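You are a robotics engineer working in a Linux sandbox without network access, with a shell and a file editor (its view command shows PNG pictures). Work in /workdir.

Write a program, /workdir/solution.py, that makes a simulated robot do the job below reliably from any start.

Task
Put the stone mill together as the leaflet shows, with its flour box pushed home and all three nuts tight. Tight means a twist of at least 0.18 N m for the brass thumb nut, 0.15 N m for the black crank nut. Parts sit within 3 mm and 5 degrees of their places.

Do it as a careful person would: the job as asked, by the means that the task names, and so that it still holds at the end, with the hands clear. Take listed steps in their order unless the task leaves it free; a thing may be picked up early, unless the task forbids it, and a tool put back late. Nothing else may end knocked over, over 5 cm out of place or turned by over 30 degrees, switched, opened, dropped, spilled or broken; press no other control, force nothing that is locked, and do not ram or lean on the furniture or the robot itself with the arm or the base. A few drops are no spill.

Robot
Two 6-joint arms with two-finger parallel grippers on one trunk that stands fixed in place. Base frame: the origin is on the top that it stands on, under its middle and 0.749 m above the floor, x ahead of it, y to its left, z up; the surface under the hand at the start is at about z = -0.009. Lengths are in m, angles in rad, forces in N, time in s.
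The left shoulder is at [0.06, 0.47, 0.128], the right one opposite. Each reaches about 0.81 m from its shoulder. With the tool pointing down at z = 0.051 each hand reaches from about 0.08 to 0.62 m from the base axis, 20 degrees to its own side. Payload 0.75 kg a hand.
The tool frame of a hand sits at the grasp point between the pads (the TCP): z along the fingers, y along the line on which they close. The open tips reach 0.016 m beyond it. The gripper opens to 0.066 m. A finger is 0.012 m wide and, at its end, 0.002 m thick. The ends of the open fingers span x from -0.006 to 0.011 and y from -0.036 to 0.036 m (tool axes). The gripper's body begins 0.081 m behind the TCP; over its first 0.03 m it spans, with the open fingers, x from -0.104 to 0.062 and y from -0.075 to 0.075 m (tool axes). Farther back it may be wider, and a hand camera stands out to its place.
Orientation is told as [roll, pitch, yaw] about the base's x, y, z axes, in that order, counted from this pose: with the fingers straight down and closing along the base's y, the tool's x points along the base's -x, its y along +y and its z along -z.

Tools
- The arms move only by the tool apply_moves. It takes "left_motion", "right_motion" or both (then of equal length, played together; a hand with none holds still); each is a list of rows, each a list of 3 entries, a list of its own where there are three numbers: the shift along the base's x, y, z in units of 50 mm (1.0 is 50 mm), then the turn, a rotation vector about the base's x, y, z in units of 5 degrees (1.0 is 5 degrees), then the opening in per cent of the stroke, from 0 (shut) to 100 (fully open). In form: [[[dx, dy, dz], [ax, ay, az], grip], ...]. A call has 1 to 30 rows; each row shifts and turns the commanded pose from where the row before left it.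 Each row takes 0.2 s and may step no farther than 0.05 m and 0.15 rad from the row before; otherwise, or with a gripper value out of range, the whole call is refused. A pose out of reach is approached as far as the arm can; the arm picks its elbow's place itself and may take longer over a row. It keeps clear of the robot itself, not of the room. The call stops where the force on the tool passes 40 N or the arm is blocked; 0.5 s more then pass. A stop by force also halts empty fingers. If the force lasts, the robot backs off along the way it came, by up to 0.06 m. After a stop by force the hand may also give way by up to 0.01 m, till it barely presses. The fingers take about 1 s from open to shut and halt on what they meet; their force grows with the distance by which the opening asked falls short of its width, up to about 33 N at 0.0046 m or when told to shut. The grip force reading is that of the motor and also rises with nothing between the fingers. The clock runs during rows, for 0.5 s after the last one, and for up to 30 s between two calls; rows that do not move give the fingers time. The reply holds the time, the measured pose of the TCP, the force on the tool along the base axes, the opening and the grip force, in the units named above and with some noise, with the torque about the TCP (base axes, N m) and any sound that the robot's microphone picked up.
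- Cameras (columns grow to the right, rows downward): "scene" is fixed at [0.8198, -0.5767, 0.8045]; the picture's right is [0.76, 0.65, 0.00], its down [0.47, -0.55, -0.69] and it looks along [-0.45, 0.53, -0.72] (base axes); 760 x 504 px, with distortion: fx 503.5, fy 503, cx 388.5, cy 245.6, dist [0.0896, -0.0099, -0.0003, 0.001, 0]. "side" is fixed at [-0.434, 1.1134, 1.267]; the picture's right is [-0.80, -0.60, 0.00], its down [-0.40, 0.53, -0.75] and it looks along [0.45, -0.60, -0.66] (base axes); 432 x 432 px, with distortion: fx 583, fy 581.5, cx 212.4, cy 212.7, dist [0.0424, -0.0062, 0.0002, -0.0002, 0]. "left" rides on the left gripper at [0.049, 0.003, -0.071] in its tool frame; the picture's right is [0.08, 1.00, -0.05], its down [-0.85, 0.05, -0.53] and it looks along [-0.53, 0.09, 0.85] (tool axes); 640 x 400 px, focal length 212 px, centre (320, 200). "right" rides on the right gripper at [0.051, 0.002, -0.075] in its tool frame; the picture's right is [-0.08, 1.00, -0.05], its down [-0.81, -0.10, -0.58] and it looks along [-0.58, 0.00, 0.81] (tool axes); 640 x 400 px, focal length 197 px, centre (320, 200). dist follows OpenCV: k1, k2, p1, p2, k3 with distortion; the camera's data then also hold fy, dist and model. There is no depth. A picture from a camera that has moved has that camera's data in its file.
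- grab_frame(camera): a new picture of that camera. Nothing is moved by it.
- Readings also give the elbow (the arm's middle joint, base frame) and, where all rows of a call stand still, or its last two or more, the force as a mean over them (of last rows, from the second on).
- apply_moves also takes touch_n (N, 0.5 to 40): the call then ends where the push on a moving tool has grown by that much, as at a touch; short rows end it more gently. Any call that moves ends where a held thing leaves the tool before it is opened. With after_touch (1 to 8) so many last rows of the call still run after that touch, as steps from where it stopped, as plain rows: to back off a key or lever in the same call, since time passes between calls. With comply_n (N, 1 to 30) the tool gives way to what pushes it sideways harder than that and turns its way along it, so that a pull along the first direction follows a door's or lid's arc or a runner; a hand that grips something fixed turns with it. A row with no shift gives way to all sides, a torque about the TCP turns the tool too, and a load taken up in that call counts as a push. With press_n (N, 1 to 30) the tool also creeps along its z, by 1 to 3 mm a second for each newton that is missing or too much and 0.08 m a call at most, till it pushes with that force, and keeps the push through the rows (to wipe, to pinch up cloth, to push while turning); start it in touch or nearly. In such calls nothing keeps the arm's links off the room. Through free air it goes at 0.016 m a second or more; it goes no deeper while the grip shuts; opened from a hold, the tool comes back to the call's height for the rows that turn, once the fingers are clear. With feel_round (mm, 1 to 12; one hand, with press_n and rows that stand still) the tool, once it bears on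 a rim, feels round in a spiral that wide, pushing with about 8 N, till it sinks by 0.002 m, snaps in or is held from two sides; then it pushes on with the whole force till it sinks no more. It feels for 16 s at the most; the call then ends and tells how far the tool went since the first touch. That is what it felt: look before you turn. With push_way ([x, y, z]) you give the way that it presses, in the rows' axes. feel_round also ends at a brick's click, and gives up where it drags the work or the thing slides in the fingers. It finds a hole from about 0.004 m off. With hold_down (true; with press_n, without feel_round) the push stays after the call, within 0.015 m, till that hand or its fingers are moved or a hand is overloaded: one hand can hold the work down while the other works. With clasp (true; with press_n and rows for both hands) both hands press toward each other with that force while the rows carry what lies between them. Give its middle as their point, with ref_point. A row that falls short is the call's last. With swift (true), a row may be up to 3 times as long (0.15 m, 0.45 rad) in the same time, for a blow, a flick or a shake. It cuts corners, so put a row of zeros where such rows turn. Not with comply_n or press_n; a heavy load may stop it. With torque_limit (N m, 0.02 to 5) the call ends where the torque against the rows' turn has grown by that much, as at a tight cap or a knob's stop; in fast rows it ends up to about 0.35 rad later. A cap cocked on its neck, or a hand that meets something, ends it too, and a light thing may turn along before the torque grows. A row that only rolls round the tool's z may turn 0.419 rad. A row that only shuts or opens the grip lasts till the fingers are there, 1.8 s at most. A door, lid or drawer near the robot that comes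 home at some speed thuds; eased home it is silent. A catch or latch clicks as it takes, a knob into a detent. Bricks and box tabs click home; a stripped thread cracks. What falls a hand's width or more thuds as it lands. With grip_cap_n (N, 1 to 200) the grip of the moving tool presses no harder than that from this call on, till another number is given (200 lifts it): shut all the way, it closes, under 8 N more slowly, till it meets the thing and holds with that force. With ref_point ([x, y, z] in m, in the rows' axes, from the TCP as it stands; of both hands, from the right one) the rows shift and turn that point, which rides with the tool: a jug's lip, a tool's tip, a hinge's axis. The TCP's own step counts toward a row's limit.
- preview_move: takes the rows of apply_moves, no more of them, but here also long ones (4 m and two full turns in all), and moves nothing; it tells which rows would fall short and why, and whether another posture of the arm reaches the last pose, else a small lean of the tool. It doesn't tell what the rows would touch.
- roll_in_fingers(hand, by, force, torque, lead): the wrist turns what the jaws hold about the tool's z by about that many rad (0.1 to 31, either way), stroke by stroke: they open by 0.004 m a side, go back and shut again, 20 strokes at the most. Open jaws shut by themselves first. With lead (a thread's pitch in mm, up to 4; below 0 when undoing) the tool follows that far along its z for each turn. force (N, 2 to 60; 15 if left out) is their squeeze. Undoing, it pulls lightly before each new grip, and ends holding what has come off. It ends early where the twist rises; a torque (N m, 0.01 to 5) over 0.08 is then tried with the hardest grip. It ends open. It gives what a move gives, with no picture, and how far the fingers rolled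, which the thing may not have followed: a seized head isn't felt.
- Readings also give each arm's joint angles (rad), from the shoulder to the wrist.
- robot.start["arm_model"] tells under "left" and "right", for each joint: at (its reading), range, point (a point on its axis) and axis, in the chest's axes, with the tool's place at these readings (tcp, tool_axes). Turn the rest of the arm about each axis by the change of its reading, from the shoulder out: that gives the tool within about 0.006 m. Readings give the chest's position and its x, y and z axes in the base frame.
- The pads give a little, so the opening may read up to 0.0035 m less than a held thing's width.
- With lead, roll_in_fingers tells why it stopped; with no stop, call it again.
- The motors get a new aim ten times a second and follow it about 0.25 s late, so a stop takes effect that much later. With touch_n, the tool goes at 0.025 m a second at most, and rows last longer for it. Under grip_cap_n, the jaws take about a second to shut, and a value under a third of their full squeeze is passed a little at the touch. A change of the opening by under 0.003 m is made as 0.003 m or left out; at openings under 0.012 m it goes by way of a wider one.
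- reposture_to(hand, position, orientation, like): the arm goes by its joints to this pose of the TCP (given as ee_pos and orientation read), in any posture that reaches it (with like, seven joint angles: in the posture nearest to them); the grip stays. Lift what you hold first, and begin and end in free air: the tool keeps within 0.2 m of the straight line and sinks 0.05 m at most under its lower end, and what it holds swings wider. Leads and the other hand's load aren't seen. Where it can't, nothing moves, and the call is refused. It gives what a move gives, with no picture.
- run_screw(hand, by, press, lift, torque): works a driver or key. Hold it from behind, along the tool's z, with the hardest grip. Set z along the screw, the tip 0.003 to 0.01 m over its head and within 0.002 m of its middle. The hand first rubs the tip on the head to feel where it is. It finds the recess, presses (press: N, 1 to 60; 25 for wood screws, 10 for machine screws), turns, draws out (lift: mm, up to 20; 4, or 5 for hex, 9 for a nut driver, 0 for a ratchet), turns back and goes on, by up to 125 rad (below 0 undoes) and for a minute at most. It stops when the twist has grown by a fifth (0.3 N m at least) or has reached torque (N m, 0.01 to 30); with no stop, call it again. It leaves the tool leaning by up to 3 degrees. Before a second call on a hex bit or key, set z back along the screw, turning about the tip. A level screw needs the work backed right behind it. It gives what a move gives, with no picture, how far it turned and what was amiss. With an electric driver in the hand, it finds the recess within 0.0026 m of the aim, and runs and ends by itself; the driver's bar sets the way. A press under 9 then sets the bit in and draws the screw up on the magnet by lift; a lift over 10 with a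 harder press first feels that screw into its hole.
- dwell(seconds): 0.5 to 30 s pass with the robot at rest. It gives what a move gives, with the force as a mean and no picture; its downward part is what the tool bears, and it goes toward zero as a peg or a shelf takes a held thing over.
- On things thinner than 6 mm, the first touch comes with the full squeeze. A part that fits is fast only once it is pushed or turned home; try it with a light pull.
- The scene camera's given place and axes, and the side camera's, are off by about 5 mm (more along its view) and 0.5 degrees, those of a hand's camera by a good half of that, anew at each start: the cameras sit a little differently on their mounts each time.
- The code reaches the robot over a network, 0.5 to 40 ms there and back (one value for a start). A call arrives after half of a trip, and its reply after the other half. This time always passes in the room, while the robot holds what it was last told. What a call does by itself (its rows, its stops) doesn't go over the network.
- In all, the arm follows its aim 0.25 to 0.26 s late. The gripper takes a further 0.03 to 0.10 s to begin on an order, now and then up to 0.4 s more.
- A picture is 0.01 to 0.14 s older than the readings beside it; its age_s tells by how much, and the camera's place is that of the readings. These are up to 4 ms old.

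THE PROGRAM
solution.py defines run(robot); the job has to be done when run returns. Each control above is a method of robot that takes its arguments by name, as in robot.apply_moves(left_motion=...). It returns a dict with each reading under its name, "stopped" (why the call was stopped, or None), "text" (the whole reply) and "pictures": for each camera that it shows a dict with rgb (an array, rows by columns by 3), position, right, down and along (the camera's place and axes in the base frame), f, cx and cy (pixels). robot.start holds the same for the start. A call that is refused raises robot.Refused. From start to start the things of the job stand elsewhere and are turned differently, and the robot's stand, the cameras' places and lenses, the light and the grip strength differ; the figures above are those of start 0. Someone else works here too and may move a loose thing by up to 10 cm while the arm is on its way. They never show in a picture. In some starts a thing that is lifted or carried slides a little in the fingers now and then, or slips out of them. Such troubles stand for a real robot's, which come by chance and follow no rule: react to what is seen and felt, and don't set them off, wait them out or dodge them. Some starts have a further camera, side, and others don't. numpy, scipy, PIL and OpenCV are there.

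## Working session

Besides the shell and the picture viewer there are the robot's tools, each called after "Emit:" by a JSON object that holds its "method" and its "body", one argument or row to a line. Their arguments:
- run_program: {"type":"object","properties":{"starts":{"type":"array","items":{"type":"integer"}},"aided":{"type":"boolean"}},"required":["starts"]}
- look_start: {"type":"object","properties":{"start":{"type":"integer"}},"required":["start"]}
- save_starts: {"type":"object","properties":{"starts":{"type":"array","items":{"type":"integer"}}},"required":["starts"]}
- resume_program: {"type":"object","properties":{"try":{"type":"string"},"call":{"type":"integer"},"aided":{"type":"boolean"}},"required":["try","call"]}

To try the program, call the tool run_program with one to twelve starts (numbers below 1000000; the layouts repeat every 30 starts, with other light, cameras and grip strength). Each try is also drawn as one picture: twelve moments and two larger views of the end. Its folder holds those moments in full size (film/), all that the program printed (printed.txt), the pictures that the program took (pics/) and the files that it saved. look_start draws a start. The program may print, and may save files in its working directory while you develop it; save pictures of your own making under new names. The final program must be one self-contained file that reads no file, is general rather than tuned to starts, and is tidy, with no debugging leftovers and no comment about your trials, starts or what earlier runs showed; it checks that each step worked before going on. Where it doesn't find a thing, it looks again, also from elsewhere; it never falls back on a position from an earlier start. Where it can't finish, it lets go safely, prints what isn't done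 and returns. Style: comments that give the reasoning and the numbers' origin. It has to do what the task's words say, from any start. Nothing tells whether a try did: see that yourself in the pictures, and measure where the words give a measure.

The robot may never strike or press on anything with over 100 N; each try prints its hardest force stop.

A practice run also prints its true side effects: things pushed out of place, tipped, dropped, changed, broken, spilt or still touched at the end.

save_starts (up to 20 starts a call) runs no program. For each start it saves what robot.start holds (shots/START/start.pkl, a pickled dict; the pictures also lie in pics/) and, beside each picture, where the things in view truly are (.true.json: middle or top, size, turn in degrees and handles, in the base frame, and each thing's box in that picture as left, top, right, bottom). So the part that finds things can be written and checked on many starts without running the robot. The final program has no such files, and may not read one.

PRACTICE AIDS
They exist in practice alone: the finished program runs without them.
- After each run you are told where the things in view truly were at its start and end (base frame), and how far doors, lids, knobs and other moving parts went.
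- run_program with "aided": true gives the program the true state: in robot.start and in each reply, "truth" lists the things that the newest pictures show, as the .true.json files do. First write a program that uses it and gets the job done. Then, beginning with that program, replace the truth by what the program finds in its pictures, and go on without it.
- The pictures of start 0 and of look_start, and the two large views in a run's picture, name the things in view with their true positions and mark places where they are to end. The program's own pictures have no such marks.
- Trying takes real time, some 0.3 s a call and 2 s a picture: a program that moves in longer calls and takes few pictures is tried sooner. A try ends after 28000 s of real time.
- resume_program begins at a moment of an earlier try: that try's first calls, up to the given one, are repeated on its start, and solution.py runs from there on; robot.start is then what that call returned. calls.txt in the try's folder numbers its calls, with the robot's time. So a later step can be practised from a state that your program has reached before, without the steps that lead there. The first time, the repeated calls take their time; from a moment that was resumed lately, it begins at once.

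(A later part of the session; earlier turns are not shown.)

View /workdir/view/a.png

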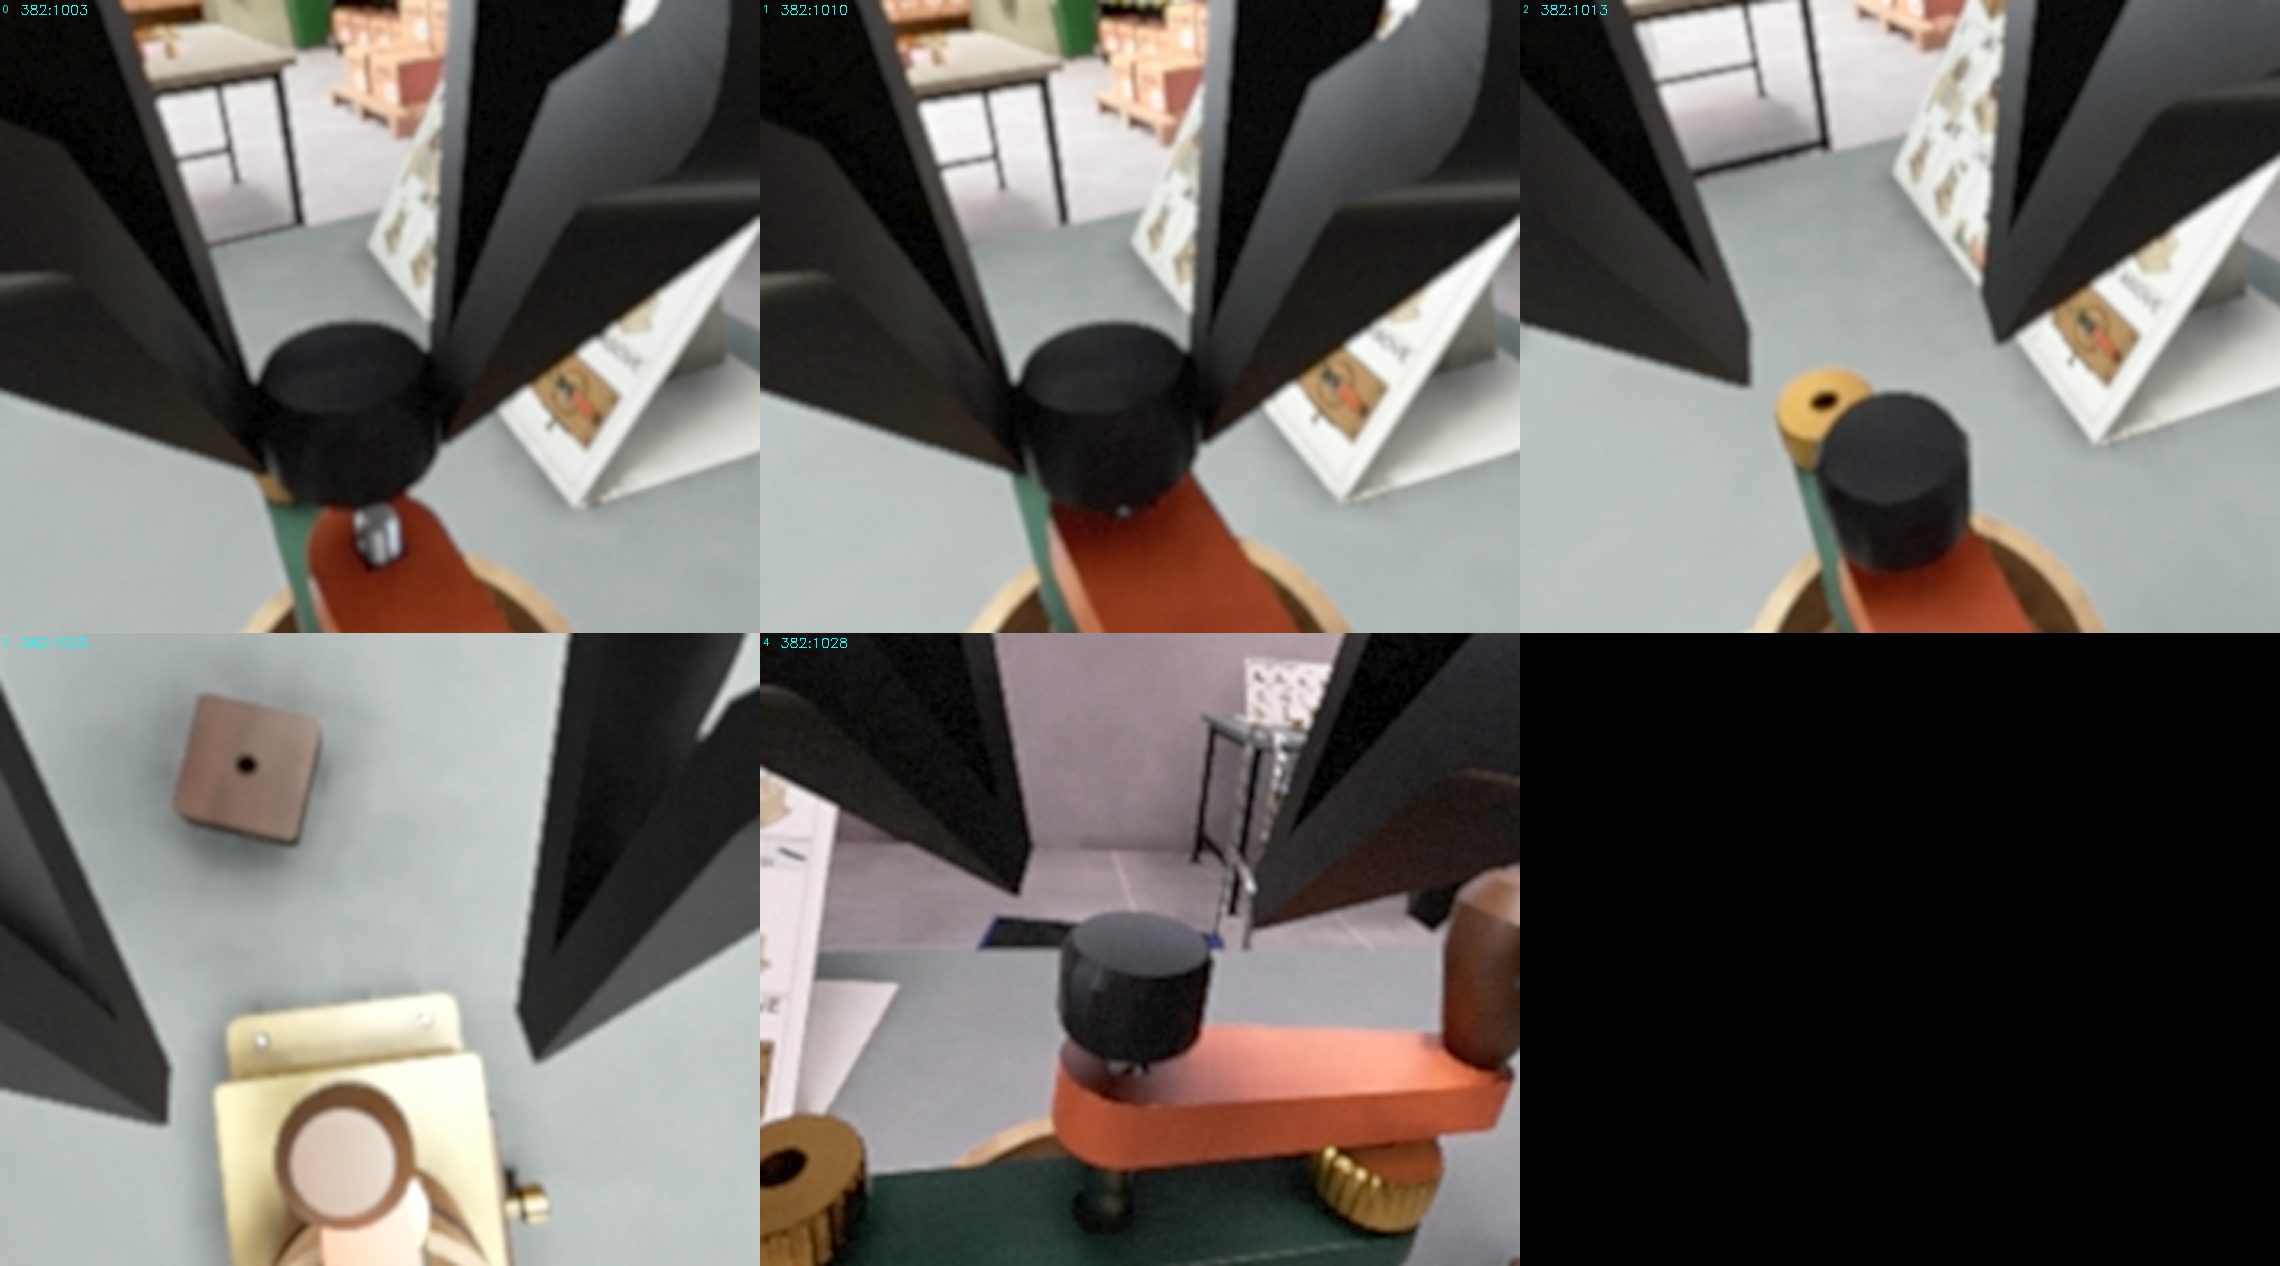

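```bash
cd /workdir && cat src/l_nuts.py
```

```text
# ======================================================================================
# Running the nuts down and tightening them
# ======================================================================================

NUT_TURNS = 6.0        # from a thread's tip to the seat: 7.5 mm of M8, or 5 mm of M5
STEPS = 48             # of a stroke in a full turn: each is 0.13 rad, so it fits in a row
LIGHT_GRIP = 12        # N; the pads then slip on a seated nut at about 0.2 N m
FULL_GRIP = 200        # N; this lifts the cap on the grip
TIGHT = 0.3            # N m; the task's 0.18 and 0.15, and room for the reading's error
ENOUGH = 0.22          # N m; will do where the pads keep slipping even in the hardest grip
RUNNING = 0.1          # N m; a nut that isn't seated yet reads less than this
NUT_SPARE = 0.012      # the opening beyond a nut's width, on the way back
CAGE_SPARE = 0.005     # the same for the fingers round the crank's handle
CAGE_PLAY = 1.5 * DEG  # what that leaves the crank to either side
CAGE_GIVE = 5 * DEG    # of the arm that holds the crank, under the last pull on the nut


class Screwer(Drawer):
    """The whole hand goes round a nut, not just the wrist's roll. So the tool may lean where an
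    upright one would be out of reach or in the other hand's way."""

    def arc(self, arm, nut, hold, opening, other):
        """The cost and the tool poses of the best stroke that turns a nut clockwise: a long
        one, with room for the fingers also when the nut has gone down by 7 mm."""
        tools = nut.pose @ turn(2, -np.arange(2 * STEPS) * 2 * np.pi / STEPS) @ hold
        costs = self.effort(arm, shift(z=-0.007) @ tools, opening + 0.008, 0.01 * UP,
                            [nut, self.named("bridge")], other)
        jerks = np.abs(np.diff(arm.solve(tools), axis=0)).max(1) > 0.4
        best = np.inf, tools[:0]
        for first, count in itertools.product(range(STEPS), range(6, STEPS - 6)):
            run = slice(first, first + count)
            cost = costs[run].max() + 40 / count
            if cost < best[0] and not jerks[run][:-1].any():
                best = cost, tools[run]
        return best

    def best_stroke(self, nut, arms, other=()):
        """The cost, the tool poses and the arm, of all leans of the tool and all these arms."""
        hold, = HOLDS[nut.name]
        poses = (shift(*np.multiply(hold.point, self.scale * MM))
                 @ turn(1, np.pi + np.radians(range(-60, 61, 10))) @ shift(*-PAD))
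        opening = hold.width * self.scale * MM + NUT_SPARE
        strokes = [(*self.arc(arm, nut, pose, opening, other), arm)
                   for arm in arms for pose in poses]
        return min(strokes, key=lambda stroke: stroke[0])

    def cages(self, level):
        """Plans to lead the crank by its handle to a level pose, the cheapest first."""
        crank, plans = self.named("crank"), []
        holds, (width, *_), _ = grasps(crank, BY_HANDLE)
        way = level @ turn(2, np.linspace(heading(inverse(level) @ crank.pose), 0, 6))
        tools = shift(z=-0.003) @ way[:, None] @ holds
        for arm in self.arms:
            costs = self.effort(arm, tools, width + TAKE_SPARE, 0.03 * UP, [crank]).max(0)
            smooth = np.abs(np.diff(arm.solve(tools), axis=0)).max((0, 2)) < 0.6
            plans += [Plan(costs[k], arm, holds[k], width, level)
                      for k in np.flatnonzero(np.isfinite(costs) & smooth)]
        return sorted(plans, key=lambda plan: plan.cost)

    def plan_cage(self, nut, level):
        """A plan for the hand at the handle, which leans outward to leave the nut free, and a
        stroke for the other hand. Of the plans that lean alike only the cheapest is weighed."""
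        options = {}
        for cage in self.cages(level):
            outward = round(np.degrees(np.arcsin(-cage.grasp[0, 2])), -1)
            kind = cage.arm, outward, cage.grasp[2, 0] > 0
            if outward >= 30 and kind not in options:
                # The helper counts as 12 mm nearer: the robot keeps its two hands apart.
                tool = shift(z=-0.003) @ level @ shift(-0.012) @ cage.grasp
                near = cage.arm.bodies(tool, cage.width + CAGE_SPARE)
                cost, *stroke = self.best_stroke(nut, [self.other(cage.arm)], near)
                options[kind] = cost + cage.cost / 3, cage, stroke
        return min(options.values(), key=lambda option: option[0],
                   default=(np.inf, None, (None, None)))

    def crank_error(self, plan):
        """Bring the open fingers up to the handle; give how far the crank is turned from where
        the leaflet shows it."""
        arm, crank = plan.arm, self.named("crank")
        self.park(self.other(arm))
        self.travel(arm, arm.solve(crank.pose @ plan.grasp @ shift(z=-0.035)), plan.width + 0.03)
        self.spot(crank, [self.sight(arm)], 0.01)
        return heading(inverse(plan.goal) @ crank.pose)

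    def cage(self, plan, start, end):
        """Put the fingers loosely round the handle: it can't go round, but it can come level.
        Then lead it from the one error to the other."""
        arm = plan.arm
        tools = (shift(z=-0.003) @ plan.goal @ turn(2, np.linspace(start, end, 6)) @ plan.grasp
                 @ shift(z=0.003))
        arm.settle(tools[0], 0.0015, 0.03)
        arm.set_opening(plan.width + CAGE_SPARE)
        arm.trace(tools, touching=True)
        self.named("crank").pose = plan.goal

    def open_cage(self, plan):
        plan.arm.set_opening(plan.width + 0.03)
        plan.arm.move(plan.arm.pose @ shift(z=-0.035), 0.04)

    def point_crank(self, plan, allowed):
        """Turn the crank till it is seen to point as the leaflet shows, within that angle."""
        for _ in range(4):
            error = self.crank_error(plan)
            if abs(error) < allowed:
                return
            self.cage(plan, error, -np.sign(error) * CAGE_PLAY)
            self.open_cage(plan)

    def bring_crank_round(self):
        """A crank that had to go on askew is turned before its nut balances on the spindle."""
        crank, level = self.named("crank"), self.in_mill(CRANK_SEAT.place, CRANK_SEAT.yaw)
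        if abs(heading(inverse(level) @ crank.pose)) > 8 * DEG:
            for plan in self.cages(level)[:1]:
                with contextlib.suppress(Trouble):  # there is another chance as the nut is turned
                    self.point_crank(plan, 5 * DEG)

    def twist(self, arm):
        """The torque on a nut. Of all joints the wrist's roll has the least friction (0.04 N m),
        and it feels the share that lies along the tool."""
        along = arm.told_pose[:3, 2]
        return np.dot(arm.reply[arm.side + "_ft_torque"], along) / along[2] - 0.04

    def pull_tight(self, arm, tools):
        """Turn on in steps of 4 degrees till the twist is TIGHT; give the highest one felt.
        A leaning tool reads it less steadily, so there two readings in a row have to agree."""
        tools = [tool for a, b in zip(tools[:12], tools[1:])
                 for tool in (nudged(a, step_between(a, b) / 2), b)]
        twists, peak, span = [0.0], 0.0, 1 + (lean(tools[0]) < 155 * DEG)
        for tool in tools:
            arm.trace([tool], touching=True)
            twists.append(self.twist(arm))
            peak = max(peak, np.mean(twists[-span:]))
            if peak > TIGHT or (len(twists) > 7 and peak < RUNNING):
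                break
        return peak

    def screw(self, arm, tools, nut, seat):
        """Run a nut down with a light grip, stroke by stroke, and pull it tight with a hard one.
        Gives the turns that it took; None if it didn't come tight."""
        opening = HOLDS[nut.name][0].width * self.scale * MM + NUT_SPARE
        way = max((nut.pose - self.in_mill(seat.place))[2, 3], 0)
        # A nut that is most of the way down already is tried for tightness at once.
        needed, next_try = (NUT_TURNS, NUT_TURNS + 0.2) if way > 0.0035 else (2.0, 0.0)
        self.travel(arm, arm.solve(shift(z=0.025) @ tools[0]), opening)
        self.sight(arm)
        turns, peaks, tight = 0.0, [], False
        while not tight and turns < needed + 4 and np.sum(np.greater(peaks, RUNNING)) < 5:
            stroke = shift(z=-way * min(turns / needed, 1)) @ tools
            arm.settle(stroke[0], 0.0012)
            if turns < next_try:
                arm.set_opening(0, grip_cap_n=LIGHT_GRIP)
                # Far from the seat, a rise of the twist is only the joints' friction.
                limit = RUNNING if turns > needed - 2 else 0.5
                if not arm.trace(stroke[1:], touching=True, torque_limit=limit):
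                    next_try = turns
            else:
                arm.set_opening(0, grip_cap_n=FULL_GRIP)
                peaks.append(self.pull_tight(arm, stroke))
                tight = peaks[-1] > TIGHT or (len(peaks) > 1 and min(peaks[-2:]) > ENOUGH)
                next_try = turns + 0.5 * (peaks[-1] < RUNNING)
            arm.set_opening(opening, grip_cap_n=FULL_GRIP)
            reached = np.argmin(norm(arm.solve(stroke) - arm.joints))
            turns += max(reached, 1) / STEPS
            if not tight:
                arm.trace(stroke[reached::-1])
                arm.restate_aim()
        arm.move(shift(z=0.03) @ arm.pose, 0.05)
        nut.pose = shift(z=-way) @ nut.pose
        return turns if tight else None

    def tighten(self, seat):
        """Make a nut tight and see that it is down; give the turns that it took."""
        nut = self.seated[seat]
        nut.pose = self.over_seat(seat, self.in_mill(seat.place), self.place_of(nut.pose)[2])
        if seat.name == "crank nut":  # the spindle turns freely, so the crank has to be held
            for yaw in CRANK_SEAT.yaw, heading(inverse(self.base.pose) @ self.named("crank").pose):
                cost, cage, (tools, arm) = self.plan_cage(nut, self.in_mill(CRANK_SEAT.place, yaw))
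                if np.isfinite(cost):
                    break
        else:
            (cost, tools, arm), cage = self.best_stroke(nut, self.arms), None
        if not np.isfinite(cost):
            raise Stuck(f"the {seat.name} can't be reached for turning")
        if cage:
            self.cage(cage, self.crank_error(cage), CAGE_PLAY + CAGE_GIVE)
        else:
            self.park(self.other(arm))
        try:
            turns = self.screw(arm, tools, nut, seat)
        finally:
            if cage:
                self.open_cage(cage)
        views = self.inspect(nut.middle, arm)
        support = self.measure_among(nut, shift(z=np.array([0, 0.003, 0.006])) @ nut.pose, views)
        if support < 0.35 and not turns:
            raise Moved(self.count_out(seat), "has come off")
        if not turns or self.place_of(nut.pose)[2] > seat.place[2] + 2.5:
            raise Trouble(f"the {seat.name} isn't tight")
        if cage:
            self.point_crank(cage, 2 * DEG)
        return turns

    def tighten_in_turn(self, seat):
        """Either thumb nut may press the bridge down and so loosen the other one. They are
        tightened in turn till one is found to be tight still."""
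        self.tighten(seat)
        before = SEATS[SEATS.index(seat) - 1]
        if before.name == seat.name:
            for other in (before, seat, before):
                if self.tighten(other) < 0.6:
                    break
```

```bash
cd /workdir && cat src/j_fit.py
```

```text
# ======================================================================================
# Fitting the parts that are lowered into place
# ======================================================================================

SAG = 6 * DEG  # of the crank on the spindle's square, till its nut holds it


class Fitter(Hands):
    """Heights here are those of a part's foot in the mill's frame, in mm."""

    def top_gate(self, seat):
        """The height of the highest thing that the part has to get over."""
        threaded = any(body.name == "spindle" for body in self.mill) and not any(seat.place[:2])
        return SPINDLE_TIP if threaded else seat.gates[0]

    def over_seat(self, seat, goal, height):
        """The part's pose at a height over its goal. Till the bridge is on the studs, the
        spindle leans in its bush, and what goes over it has to follow."""
        pose = shift(z=(height - seat.place[2]) * self.scale * MM) @ goal
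        if seat.gates[0] > STUD_TIP and (seat.name != "bridge" or height > STUD_TIP + 6):
            spindle = self.named("spindle")
            pose[:2, 3] = spindle.to_world([0, 0, min(height, SPINDLE_TIP) - FOOT])[:2]
            if seat.name in ("runner", "crank"):
                pose = pose @ turn(2, wrap(heading(spindle.pose) - heading(pose), np.pi / 2))
        return pose

    def height(self, arm):
        return self.place_of(arm.load.pose)[2]

    def astray(self, arm, seat, goal):
        """How far the held part's foot is beside its way down, in mm."""
        wanted = self.over_seat(seat, goal, self.height(arm))
        return norm((arm.load.pose - wanted)[:2, 3]) / MM

    def is_down(self, arm, seat, goal, catches):
        """Whether the held part can be let go. A nut stays on its thread only if it is within
        2.5 mm of it; what is measured alike time after time may be the measure's own error."""
        if not seat.screwed:
            return self.height(arm) < seat.rest + 3
        return (self.height(arm) < seat.rest - 0.3 + 0.6 * catches
                and self.astray(arm, seat, goal) < 2.5 + 0.2 * catches
                and lean(arm.load.pose) < 6 * DEG)

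    def ease_down(self, arm, seat, goal):
        """Lower the held part to its rest; False if it sticks for good. The fits have about
        0.5 mm of play, the arm errs by as much and the hold gives way at about 8 N. So the part
        goes down wriggling, in steps that press with 5 N at most where it catches on a gate;
        there it is lifted clear and comes down again along a spiral. A nut feels round twice as
        wide: it sinks by only 1.5 mm where it finds the thread, and falls off where it doesn't."""
        def tool(height):
            return shift(*aside) @ self.over_seat(seat, goal, height) @ inverse(arm.held.pose)

        aside, catches, level = np.zeros(2), 0, np.inf
        end, wide = (seat.rest - 2, 2) if seat.screwed else (seat.rest, 1)
        # Parts that go on pins, studs or a square also twist by about their play, in degrees.
        twist = {"bed": 1, "runner": 2, "crank": 2, "casing": 0.4, "bridge": 0.4}.get(seat.name, 0)
        # The loose spindle goes along with the wriggling, which leaves more to the spiral.
        spiral = 0.0006 if seat.name in ("runner", "bridge") else 0.0004 * wide
        while catches < 10 and self.astray(arm, seat, goal) < 8:
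            before = self.height(arm)
            ahead = [before - gate - 3 for gate in [*seat.gates, end] if gate < before + 4]
            free = min(ahead, default=0) > 5
            step = min(*ahead, 12) if free else 4 + 0.3 * catches
            arm.wriggle(tool(max(before - step, end - 3 / wide)), arm.held.pose[:3, 3],
                        0.0006 if free else 0.001 * wide, twist * (1 + catches / 3) * DEG,
                        6 if free else 12 * wide)
            caught = before - self.height(arm) < 1
            low = self.height(arm) < (seat.rest + 2.5 if caught else end + 0.5)
            # A long part tips between the pads before it holds the hand up; only a look tells.
            if low or caught or (seat.name in ("bridge", "crank") and not free):
                self.sight(arm)
                if low and self.is_down(arm, seat, goal, catches):
                    return True
                caught |= before - self.height(arm) < 1 or (low and seat.screwed)
            if caught:
                if self.height(arm) < level - 5:  # at a further gate the search begins anew
                    catches, level = 0, self.height(arm)
                past_gates = self.height(arm) < min(seat.gates[-1] - 3, end + 10)
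                if catches and past_gates and not seat.screwed:
                    return True  # only the hand keeps it from sliding home
                catches += 1
                aside = spiral * catches ** 0.65 * turn(2, 2.4 * catches)[:2, 0]
                arm.move(tool(self.height(arm) + 4), 0.02, touching=True)
                self.sight(arm)
            elif free:
                aside = np.zeros(2)
        return False

    def inspect(self, point, arm=None):
        """Close pictures of a point on the mill, by the hand that is there unless one is named."""
        arm = arm or min(self.arms, key=lambda arm: norm(arm.pose[:3, 3] - point))
        views = self.look_at(arm, point)
        for view in views:
            self.anchor(view)
        return views

    def check_mill(self, views, carried=()):
        """The last two parts and the hopper lie loose on the mill, where a hand or a falling part
        may upset them. Where they should show, they have to, and level."""
        for seat, part in self.seated.items():
            exposed = seat in list(self.seated)[-2:] or seat.name == "hopper"
            if exposed and seat.gates and not seat.screwed:
                fit = fit_pose(views, [part], [0.001, 0.001, 0.002, 0.03, 0.03, 0.05],
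                               [*carried, *self.others(part)], (4, 2.5, 1.5, 0.8))
                askew = seat.name == "hopper" and lean(fit.pose) > 4 * DEG
                if fit.count > 40 and (fit.support < 0.25 or askew):
                    raise Moved(self.count_out(seat), "has left its seat")

    def measure_spindle(self, arm):
        """Find how it leans and how its squares are turned."""
        spindle = self.named("spindle")
        if any(body.name == "bridge" for body in self.mill):  # that has set it upright
            spindle.pose = shift(*self.base.to_world([0, 0, FOOT])) @ turn(2, heading(spindle.pose))
        views, others = self.inspect(spindle.to_world([0, 0, 100]), arm), self.others(spindle)
        fits = [fit_pose(views, [spindle.at(spindle.pose @ turn(2, yaw * DEG))],
                         [0.0002, 0.0002, 0.001, 0.03, 0.03, 0.1], others, (6, 4, 2.5, 1.5, 0.8))
                for yaw in (0, -15, 15, -30, 30, 45)]
        spindle.pose = max(fits, key=lambda fit: fit.support + 0.02 * (fit is fits[0])).pose
        self.check_mill(views)

    def put_on(self, arm, seat, goal):
        """Lower the held part from over its seat and let it go there."""
        def tool(height):
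            return self.over_seat(seat, goal, height) @ inverse(arm.held.pose)

        arm.move(tool(seat.gates[0] + 12), 0.05)
        self.sight(arm)
        arm.settle(tool(seat.gates[0] + 4), 0.001 if seat.screwed else 0.004, 0.03)
        return self.leave_in(arm, seat, goal)

    def leave_in(self, arm, seat, goal):
        """Ease the held part down and let it go. One that sticks is let go only where it is
        threaded on, so that it can't fall off; else it is lifted away."""
        down = self.ease_down(arm, seat, goal)
        depth = 10 if seat.name == "crank" else 6  # above the square, its handle would tip it off
        threaded = self.height(arm) <= seat.gates[0] - depth and self.astray(arm, seat, goal) <= 6
        if not down and (seat.screwed or not threaded):
            self.shunned.append((arm, arm.joints))
            clear = self.over_seat(seat, goal, self.top_gate(seat) + 20)
            arm.move(clear @ inverse(arm.held.pose), 0.04, touching=True)
            raise Trouble(f"the {seat.name} doesn't go on")
        part = self.let_go(arm)
        self.check_seat(arm, part, seat)
        return part

    def measure_among(self, part, poses, views):
        """Fit a part that lies near one of the poses, most likely the first; give the support."""
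        fits = [fit_pose(views, [part.at(pose)], [0.001, 0.001, 0.003, 0.05, 0.05, 0.05],
                         self.others(part), (4, 2.5, 1.5, 0.8)) for pose in poses]
        fit = max(fits, key=lambda fit: fit.support * fit.count / (fit.count + 10)
                  + 0.05 * (fit is fits[0]))
        part.pose = fit.pose
        return fit.support * (fit.count > 30)

    def rests(self, part, seat):
        """Within the task's 3 mm and 5 degrees; a nut comes straight only as it is turned."""
        x, y, z = self.place_of(part.pose) - [*seat.place[:2], seat.rest]
        return (np.hypot(x, y) < 3.5 and abs(z) < 2.5 + seat.screwed
                and lean(part.pose) < (10 if seat.name == "crank" or seat.screwed else 4) * DEG)

    def nearest_goal(self, part, seat):
        return most_like(part.pose, alike(seat.name, self.in_mill(seat.place, seat.yaw)))

    def by_seat(self, part, seat):
        """Whether a part of the seat's kind is in it or over it."""
        x, y, z = self.place_of(part.pose) - seat.place
        return part.name == seat.name and np.hypot(x, y) < 25 and z > -10

    def cocked(self, part, pose, views):
        """The tilt of up to 24 degrees from a pose, with some shift, that suits the pictures."""
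        tilts, sides = np.arange(-24, 25, 3) * DEG, [-0.002, 0, 0.002]
        x, y, roll, pitch, yaw = combinations(sides, sides, tilts, tilts, tilts[7:10])
        poses = pose @ shift(x, y) @ turn(2, yaw) @ turn(0, roll) @ turn(1, pitch)
        edges = [view.edges(part.at(pose), self.others(part), gap=5) for view in views]
        scores = [sum(view.move_scores(*seen, few) for view, seen in zip(views, edges))
                  for few in np.array_split(poses @ inverse(pose), 20)]
        return poses[np.hstack(scores).argmax()]

    def seen_by_seat(self, part, seat):
        """Look closely for a part in its seat or caught above it, and measure it. The more poses
        are tried, the more clearly one of them has to show."""
        goal = self.nearest_goal(part, seat)
        way = [self.over_seat(seat, goal, z) for z in np.arange(seat.rest, seat.gates[0] + 3, 5)]
        poses = [way[0] @ turn(1, SAG * (seat.name == "crank")), part.pose, *way]
        poses += [shift(z=0.006) @ way[0] @ turn(0, tilt * DEG) for tilt in (-7, 7)]
        views = self.inspect(self.base.to_world([*seat.place[:2], seat.rest + 20]))
        if self.measure_among(part, poses, views) > 0.41:
            return True
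        return self.measure_among(part, [self.cocked(part, p, views) for p in way], views) > 0.5

    def check_seat(self, arm, part, seat):
        """Measure a part that has just been let go: at a glance, else from close by."""
        home = self.over_seat(seat, self.nearest_goal(part, seat), seat.rest)
        poses = [home @ turn(1, SAG * (seat.name == "crank")), part.pose]
        if not (self.rests(part, seat) and self.measure_among(part, poses, [self.sight(arm)]) > 0.5
                and self.rests(part, seat)):
            part.pose = poses[1]
            if not self.seen_by_seat(part, seat):
                raise Moved(part)

    def see_home(self, part, seat):
        """Take hold again of a part that has stayed up, till it lies in its seat."""
        for _ in range(4):
            goal = self.nearest_goal(part, seat)
            if self.rests(part, seat):
                if seat.name not in ("hopper", *TURNING) and not seat.screwed:
                    part.pose = goal  # its seat leaves it less play than the pictures err by
                return self.count_in(part, seat)
            plan = self.plan(part, goal[None], 0.01 * UP)
            if plan.arm is None:  # too cocked to be taken along its axis; the pads will right it
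                part.pose = shift(*part.middle - part.at(goal).middle) @ goal
                plan = self.plan(part, goal[None], 0.01 * UP)
            if plan.arm is None:
                raise Moved(part, "is stuck above its seat")
            arm = plan.arm
            self.grip(part, plan, measured=True)
            self.shunned.append((arm, arm.joints))
            self.sight(arm)
            lifted = self.over_seat(seat, goal, self.height(arm) + 4) @ inverse(arm.held.pose)
            arm.move(lifted, 0.02, touching=True)
            self.sight(arm)
            part = self.leave_in(arm, seat, goal)
        raise Trouble(f"the {seat.name} is stuck above its seat")
```

```bash
cd /workdir && cat src/m_job.py
```

```text
# ======================================================================================
# The job
# ======================================================================================

AWKWARD = 5    # the cost from which it pays to look for a way by a place on the table
PATIENCE = 12  # mishaps in one step, after which the job is given up
MISHAPS = Trouble, ValueError  # the latter ends a fit or a plan that has nothing to go by


class Job(Screwer):
    """The leaflet's steps in their order. A step that goes wrong is begun again."""

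    def __init__(self, robot):
        super().__init__(robot)
        self.lost = None     # after the first look round: the parts that have to be looked for
        self.carried = None  # the plan for the part that is on the way to its seat

    def get_bearings(self):
        """Find the leaflet's stand and the base, calibrate, then find the loose parts."""
        views, self.unseen = [], TALLEST
        for arm in self.arms:
            for swing in (1.0, 1.8, 0.2):  # folded up like this, the arms pass over everything
                self.travel(arm, PARKED + np.eye(6)[0] * swing * arm.mirror)
                views.append(self.look(arm))
            self.park(arm)
        fixed = self.fixed_views()
        self.loose = self.fit_leaflet(views + fixed, self.leaflet_places(views + fixed), (12, 8, 6))
        for base in self.find_base(fixed)[:2] or self.find_base(views)[:2]:
            if views := self.calibrate(base):
                break
        else:
            raise Stuck("the mill's base is nowhere to be seen")
        rough = [leaflet.pose for leaflet in self.loose] or self.leaflet_places(views)
        self.loose = self.fit_leaflet(views, rough, (10, 6, 4, 2)) or self.loose
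        names = ["block"] + [seat.name for seat in SEATS if seat.name != "spindle"]
        missing = self.take_stock(names, views)
        if "block" in missing:
            missing.append("spindle")
        else:
            self.loose.append(self.spindle_in_block())
        self.lost = [laid_down(name, self.scale) for name in missing]

    def spindle_in_block(self):
        pose = self.named("block").pose @ shift(z=4 * self.scale * MM)
        return Body("spindle", SHAPES["spindle"], pose, self.scale)

    def goals(self, name):
        """The poses to which the next part of that name is carried, and the way it comes by."""
        seat = next(seat for seat in self.todo if seat.name == name)
        if name == "box":
            return self.box_pose(BOX_OUT)[None], -0.075 * self.base.pose[:3, 0]
        rise = (self.top_gate(seat) - seat.place[2]) * self.scale * MM + HOVER
        goals = alike(name, self.in_mill(seat.place, seat.yaw))
        if name in ("runner", "crank") and seat is self.todo[0]:
            # They go on as the spindle's square stands; near the diagonal, either way will do.
            goals = np.array([self.over_seat(seat, goal @ turn(2, bias), seat.place[2])
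                              for goal in goals for bias in (-15 * DEG, 15 * DEG)])
        return goals, rise * UP

    def movable(self):
        """The loose parts that can be set down elsewhere; the spindle doesn't stand by itself."""
        return [part for part in self.loose
                if part.name in HOLDS and (part.name != "spindle" or toppled(part))]

    def shift_aside(self, part, dearest=np.inf, shy_of=()):
        """Move a part to a free and handy place, if there is a plan that costs less than that."""
        plan = self.plan_by_table(part, *self.goals(part.name), shy_of)
        if plan.cost < dearest:
            self.take(part, plan)
            self.set_down(plan.arm, plan.goal)
        return plan.cost < dearest

    def make_room(self, part):
        """No hand gets at the part: shift a close neighbour, or else drag the part itself."""
        for other in sorted(self.movable(), key=lambda other: gap_to([other], part)):
            if (other is not part and gap_to([other], part) < 0.07
                    and self.shift_aside(other, shy_of=[part])):
                return
        plan = self.plan_drag(part)
        if plan.arm is None:
            raise Stuck(f"no hand can get at the {part.name}")
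        self.drag(part, plan)

    def in_the_way(self, part):
        """Whether a part lies in the box's lane, or where the growing mill would shut it in."""
        in_lane = gap_to([self.lane()], part) < 0
        if in_lane or gap_to(self.mill, part) > 0.08:
            return in_lane
        earlier = itertools.takewhile(lambda seat: seat.name != part.name, SEATS)
        built = [Body(seat.name, SHAPES[seat.name], self.in_mill(seat.place, seat.yaw), self.scale)
                 for seat in earlier]
        holds, widths, extra = grasps(part)
        now, later = (min(np.min(extra + self.effort(arm, part.pose @ holds, widths + TAKE_SPARE,
                                                     self.lift_way(part), [part], others))
                          for arm in self.arms) for others in ([], built))
        return later > now + 2

    def fetch(self, name):
        """Take up a part in a hold that suits its seat, by way of the table if need be."""
        self.carried, unmeasured = None, name in ("runner", "bridge", "crank")
        for _ in range(7):
            plan, part = min(((self.plan(part, *self.goals(name)), part) for part in self.loose
                              if part.name == name), key=lambda found: found[0].cost)
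            if unmeasured:
                self.measure_spindle(plan.arm)
                unmeasured = False
            elif (plan.cost > AWKWARD and part in self.movable()
                  and self.shift_aside(part, plan.cost - 0.5)):
                continue
            elif plan.arm is None:
                self.make_room(part)
            else:
                self.carried = plan
                return self.take(part, plan)
        raise Stuck(f"no hand can bring the {name} to its seat")

    def put_box_in(self):
        """Clear the box's lane and the mill's surroundings first, while the mill is still low."""
        if not self.entered(self.named("box")):
            for part in self.movable():
                if part.name != "box" and self.in_the_way(part):
                    self.shift_aside(part)
            self.fetch("box")
            self.slide_in(self.carried.arm)
        self.push_home(self.named("box"))

    def bring_over(self, seat):
        """Carry the held part over its seat. If it has turned in the fingers, the arm needs
        another way to hold it there."""
        def turned():
            return norm(step_between(inverse(plan.grasp), arm.held.pose)[3:]) > 8 * DEG

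        plan, arm = self.carried, self.carried.arm
        goals, way = self.goals(seat.name)
        for _ in range(3):
            if turned():
                plan.grasp = inverse(arm.held.pose)
                costs = self.effort(arm, goals @ plan.grasp, plan.width + DROP_SPARE, way, [])
                plan.goal = goals[costs.argmin()]
                if not np.isfinite(costs.min()):
                    self.carried = None
                    raise Trouble(f"the {seat.name} has turned too far in the fingers")
            above = shift(z=HOVER) @ self.over_seat(seat, plan.goal, self.top_gate(seat))
            self.travel(arm, arm.solve(above @ inverse(arm.held.pose)))
            self.check_mill([self.sight(arm)], [arm.load])
            if not turned():
                break

    def put_in(self, seat):
        """After a mishap, the part may be at its seat or in a hand already."""
        part = next((part for part in self.loose if self.by_seat(part, seat)), None)
        if part is None:
            if not any(arm.held for arm in self.arms):
                self.fetch(seat.name)
            self.bring_over(seat)
            part = self.put_on(self.carried.arm, seat, self.carried.goal)
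        self.see_home(part, seat)

    def look_for(self, part, seat):
        """Find a lost part: by its seat if it was over that, the spindle in its block, else
        on the table."""
        last = part.middle * [1, 1, 0]
        if (self.entered(part) and self.seen_in_base(part) if part.name == "box"
                else self.by_seat(part, seat) and self.seen_by_seat(part, seat)):
            return self.loose.append(part)
        if part.name == "spindle":
            part, arm = self.spindle_in_block(), self.nearest(self.named("block").middle)
            self.loose.append(part)  # for the arm to keep clear of
            try:
                views = self.look_at(arm, part.middle, 1)
            finally:
                self.loose.remove(part)
            if self.spot(part, views, 0.015):
                return self.loose.append(part)
        self.track_down(part.name, last)

    def miss(self, part):
        """Note that a part isn't where it was; the spindle may have gone with its block."""
        with_block = part.name == "spindle" and part in self.loose
        for body in [self.named("block"), part] if with_block else [part]:
            self.lost.append(body)
            if body in self.loose:
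                self.loose.remove(body)
                self.mirages.append(body.middle)

    def recover(self, seat):
        """Get back to knowing where everything is, and to empty hands but for the spindle."""
        for arm in self.arms:
            if arm.held and not (arm.held.name == seat.name == "spindle" and self.carried):
                self.put_away(arm)
        while self.lost:
            self.unseen = TALLEST if self.lost[0].name == "block" else 0.03
            self.look_for(self.lost[0], seat)
            self.lost.pop(0)
        self.unseen = 0.0

    def put_away(self, arm):
        """Set a held part down at the handiest free place, the spindle in its block. If the hold
        doesn't allow that, it is lowered as it hangs now, or as it does from an upright tool."""
        part = arm.load
        hanging = [laid_down(part.name, part.scale, make_pose(pose[:3, :3], np.zeros(3)))
                   for pose in (part.pose, turn(1, np.pi) @ arm.held.pose)]
        choices = [self.free_places(part, model) for model in ways_to_set_down(part) + hanging]
        if part.name == "spindle":
            choices.insert(0, [self.spindle_in_block().pose])
        for places in choices:
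            places = np.reshape([alike(part.name, place) for place in places], (-1, 4, 4))
            tools = places @ inverse(arm.held.pose)
            costs = self.strain(arm, tools, 0.05 * UP) + 5 * norm(tools[:, :3, 3] - arm.pose[:3, 3])
            few = np.argsort(costs)[:300]
            costs = self.effort(arm, tools[few], arm.opening + DROP_SPARE, 0.05 * UP, [])
            if np.isfinite(costs).any():
                return self.set_down(arm, places[few[costs.argmin()]])
        raise Stuck(f"there is no place for the {part.name}")

    def do_step(self, seat):
        if self.lost is None:
            self.get_bearings()
        self.recover(seat)
        if seat.name == "box":
            self.put_box_in()
        elif seat not in self.seated:
            self.put_in(seat)
        if seat.screwed:
            self.tighten_in_turn(seat)
        elif seat.name == "crank":
            self.bring_crank_round()
        if seat is SEATS[-1]:  # nothing holds the hopper down, so it gets a last look
            self.check_mill(self.inspect(self.named("hopper").middle))

    def withdraw(self):
        """Set down what is held and take both hands clear, the upper one first."""
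        for arm in sorted(self.arms, key=lambda arm: -arm.pose[2, 3]):
            for _ in range(3):
                with contextlib.suppress(Stuck, self.robot.Refused, *MISHAPS):
                    if arm.held:
                        self.put_away(arm)
                    self.park(arm)
                    break
            else:
                print(f"The {arm.side} hand couldn't be taken clear.")

    def work(self):
        failures = collections.Counter()
        try:
            while self.todo:
                seat = self.todo[0]
                try:
                    self.do_step(seat)
                    self.todo.remove(seat)
                    self.shunned = []
                except MISHAPS as trouble:
                    print(f"At the {seat.name}: {trouble}.")
                    if isinstance(trouble, Moved):
                        self.miss(trouble.part)
                    failures[seat] += 1
                    if failures[seat] > 2:  # the same way again would only fail again
                        self.shunned += [(arm, arm.joints) for arm in self.arms]
                    if failures[seat] == PATIENCE:
                        raise Stuck(f"the {seat.name} has failed {PATIENCE} times") from trouble
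            print("The mill is put together.")
        except (Stuck, self.robot.Refused) as reason:
            left = ", ".join(seat.name for seat in self.todo)
            print(f"Stopped, since {reason}. Not done: {left}.")
        finally:
            self.withdraw()


def run(robot):
    Job(robot).work()
```

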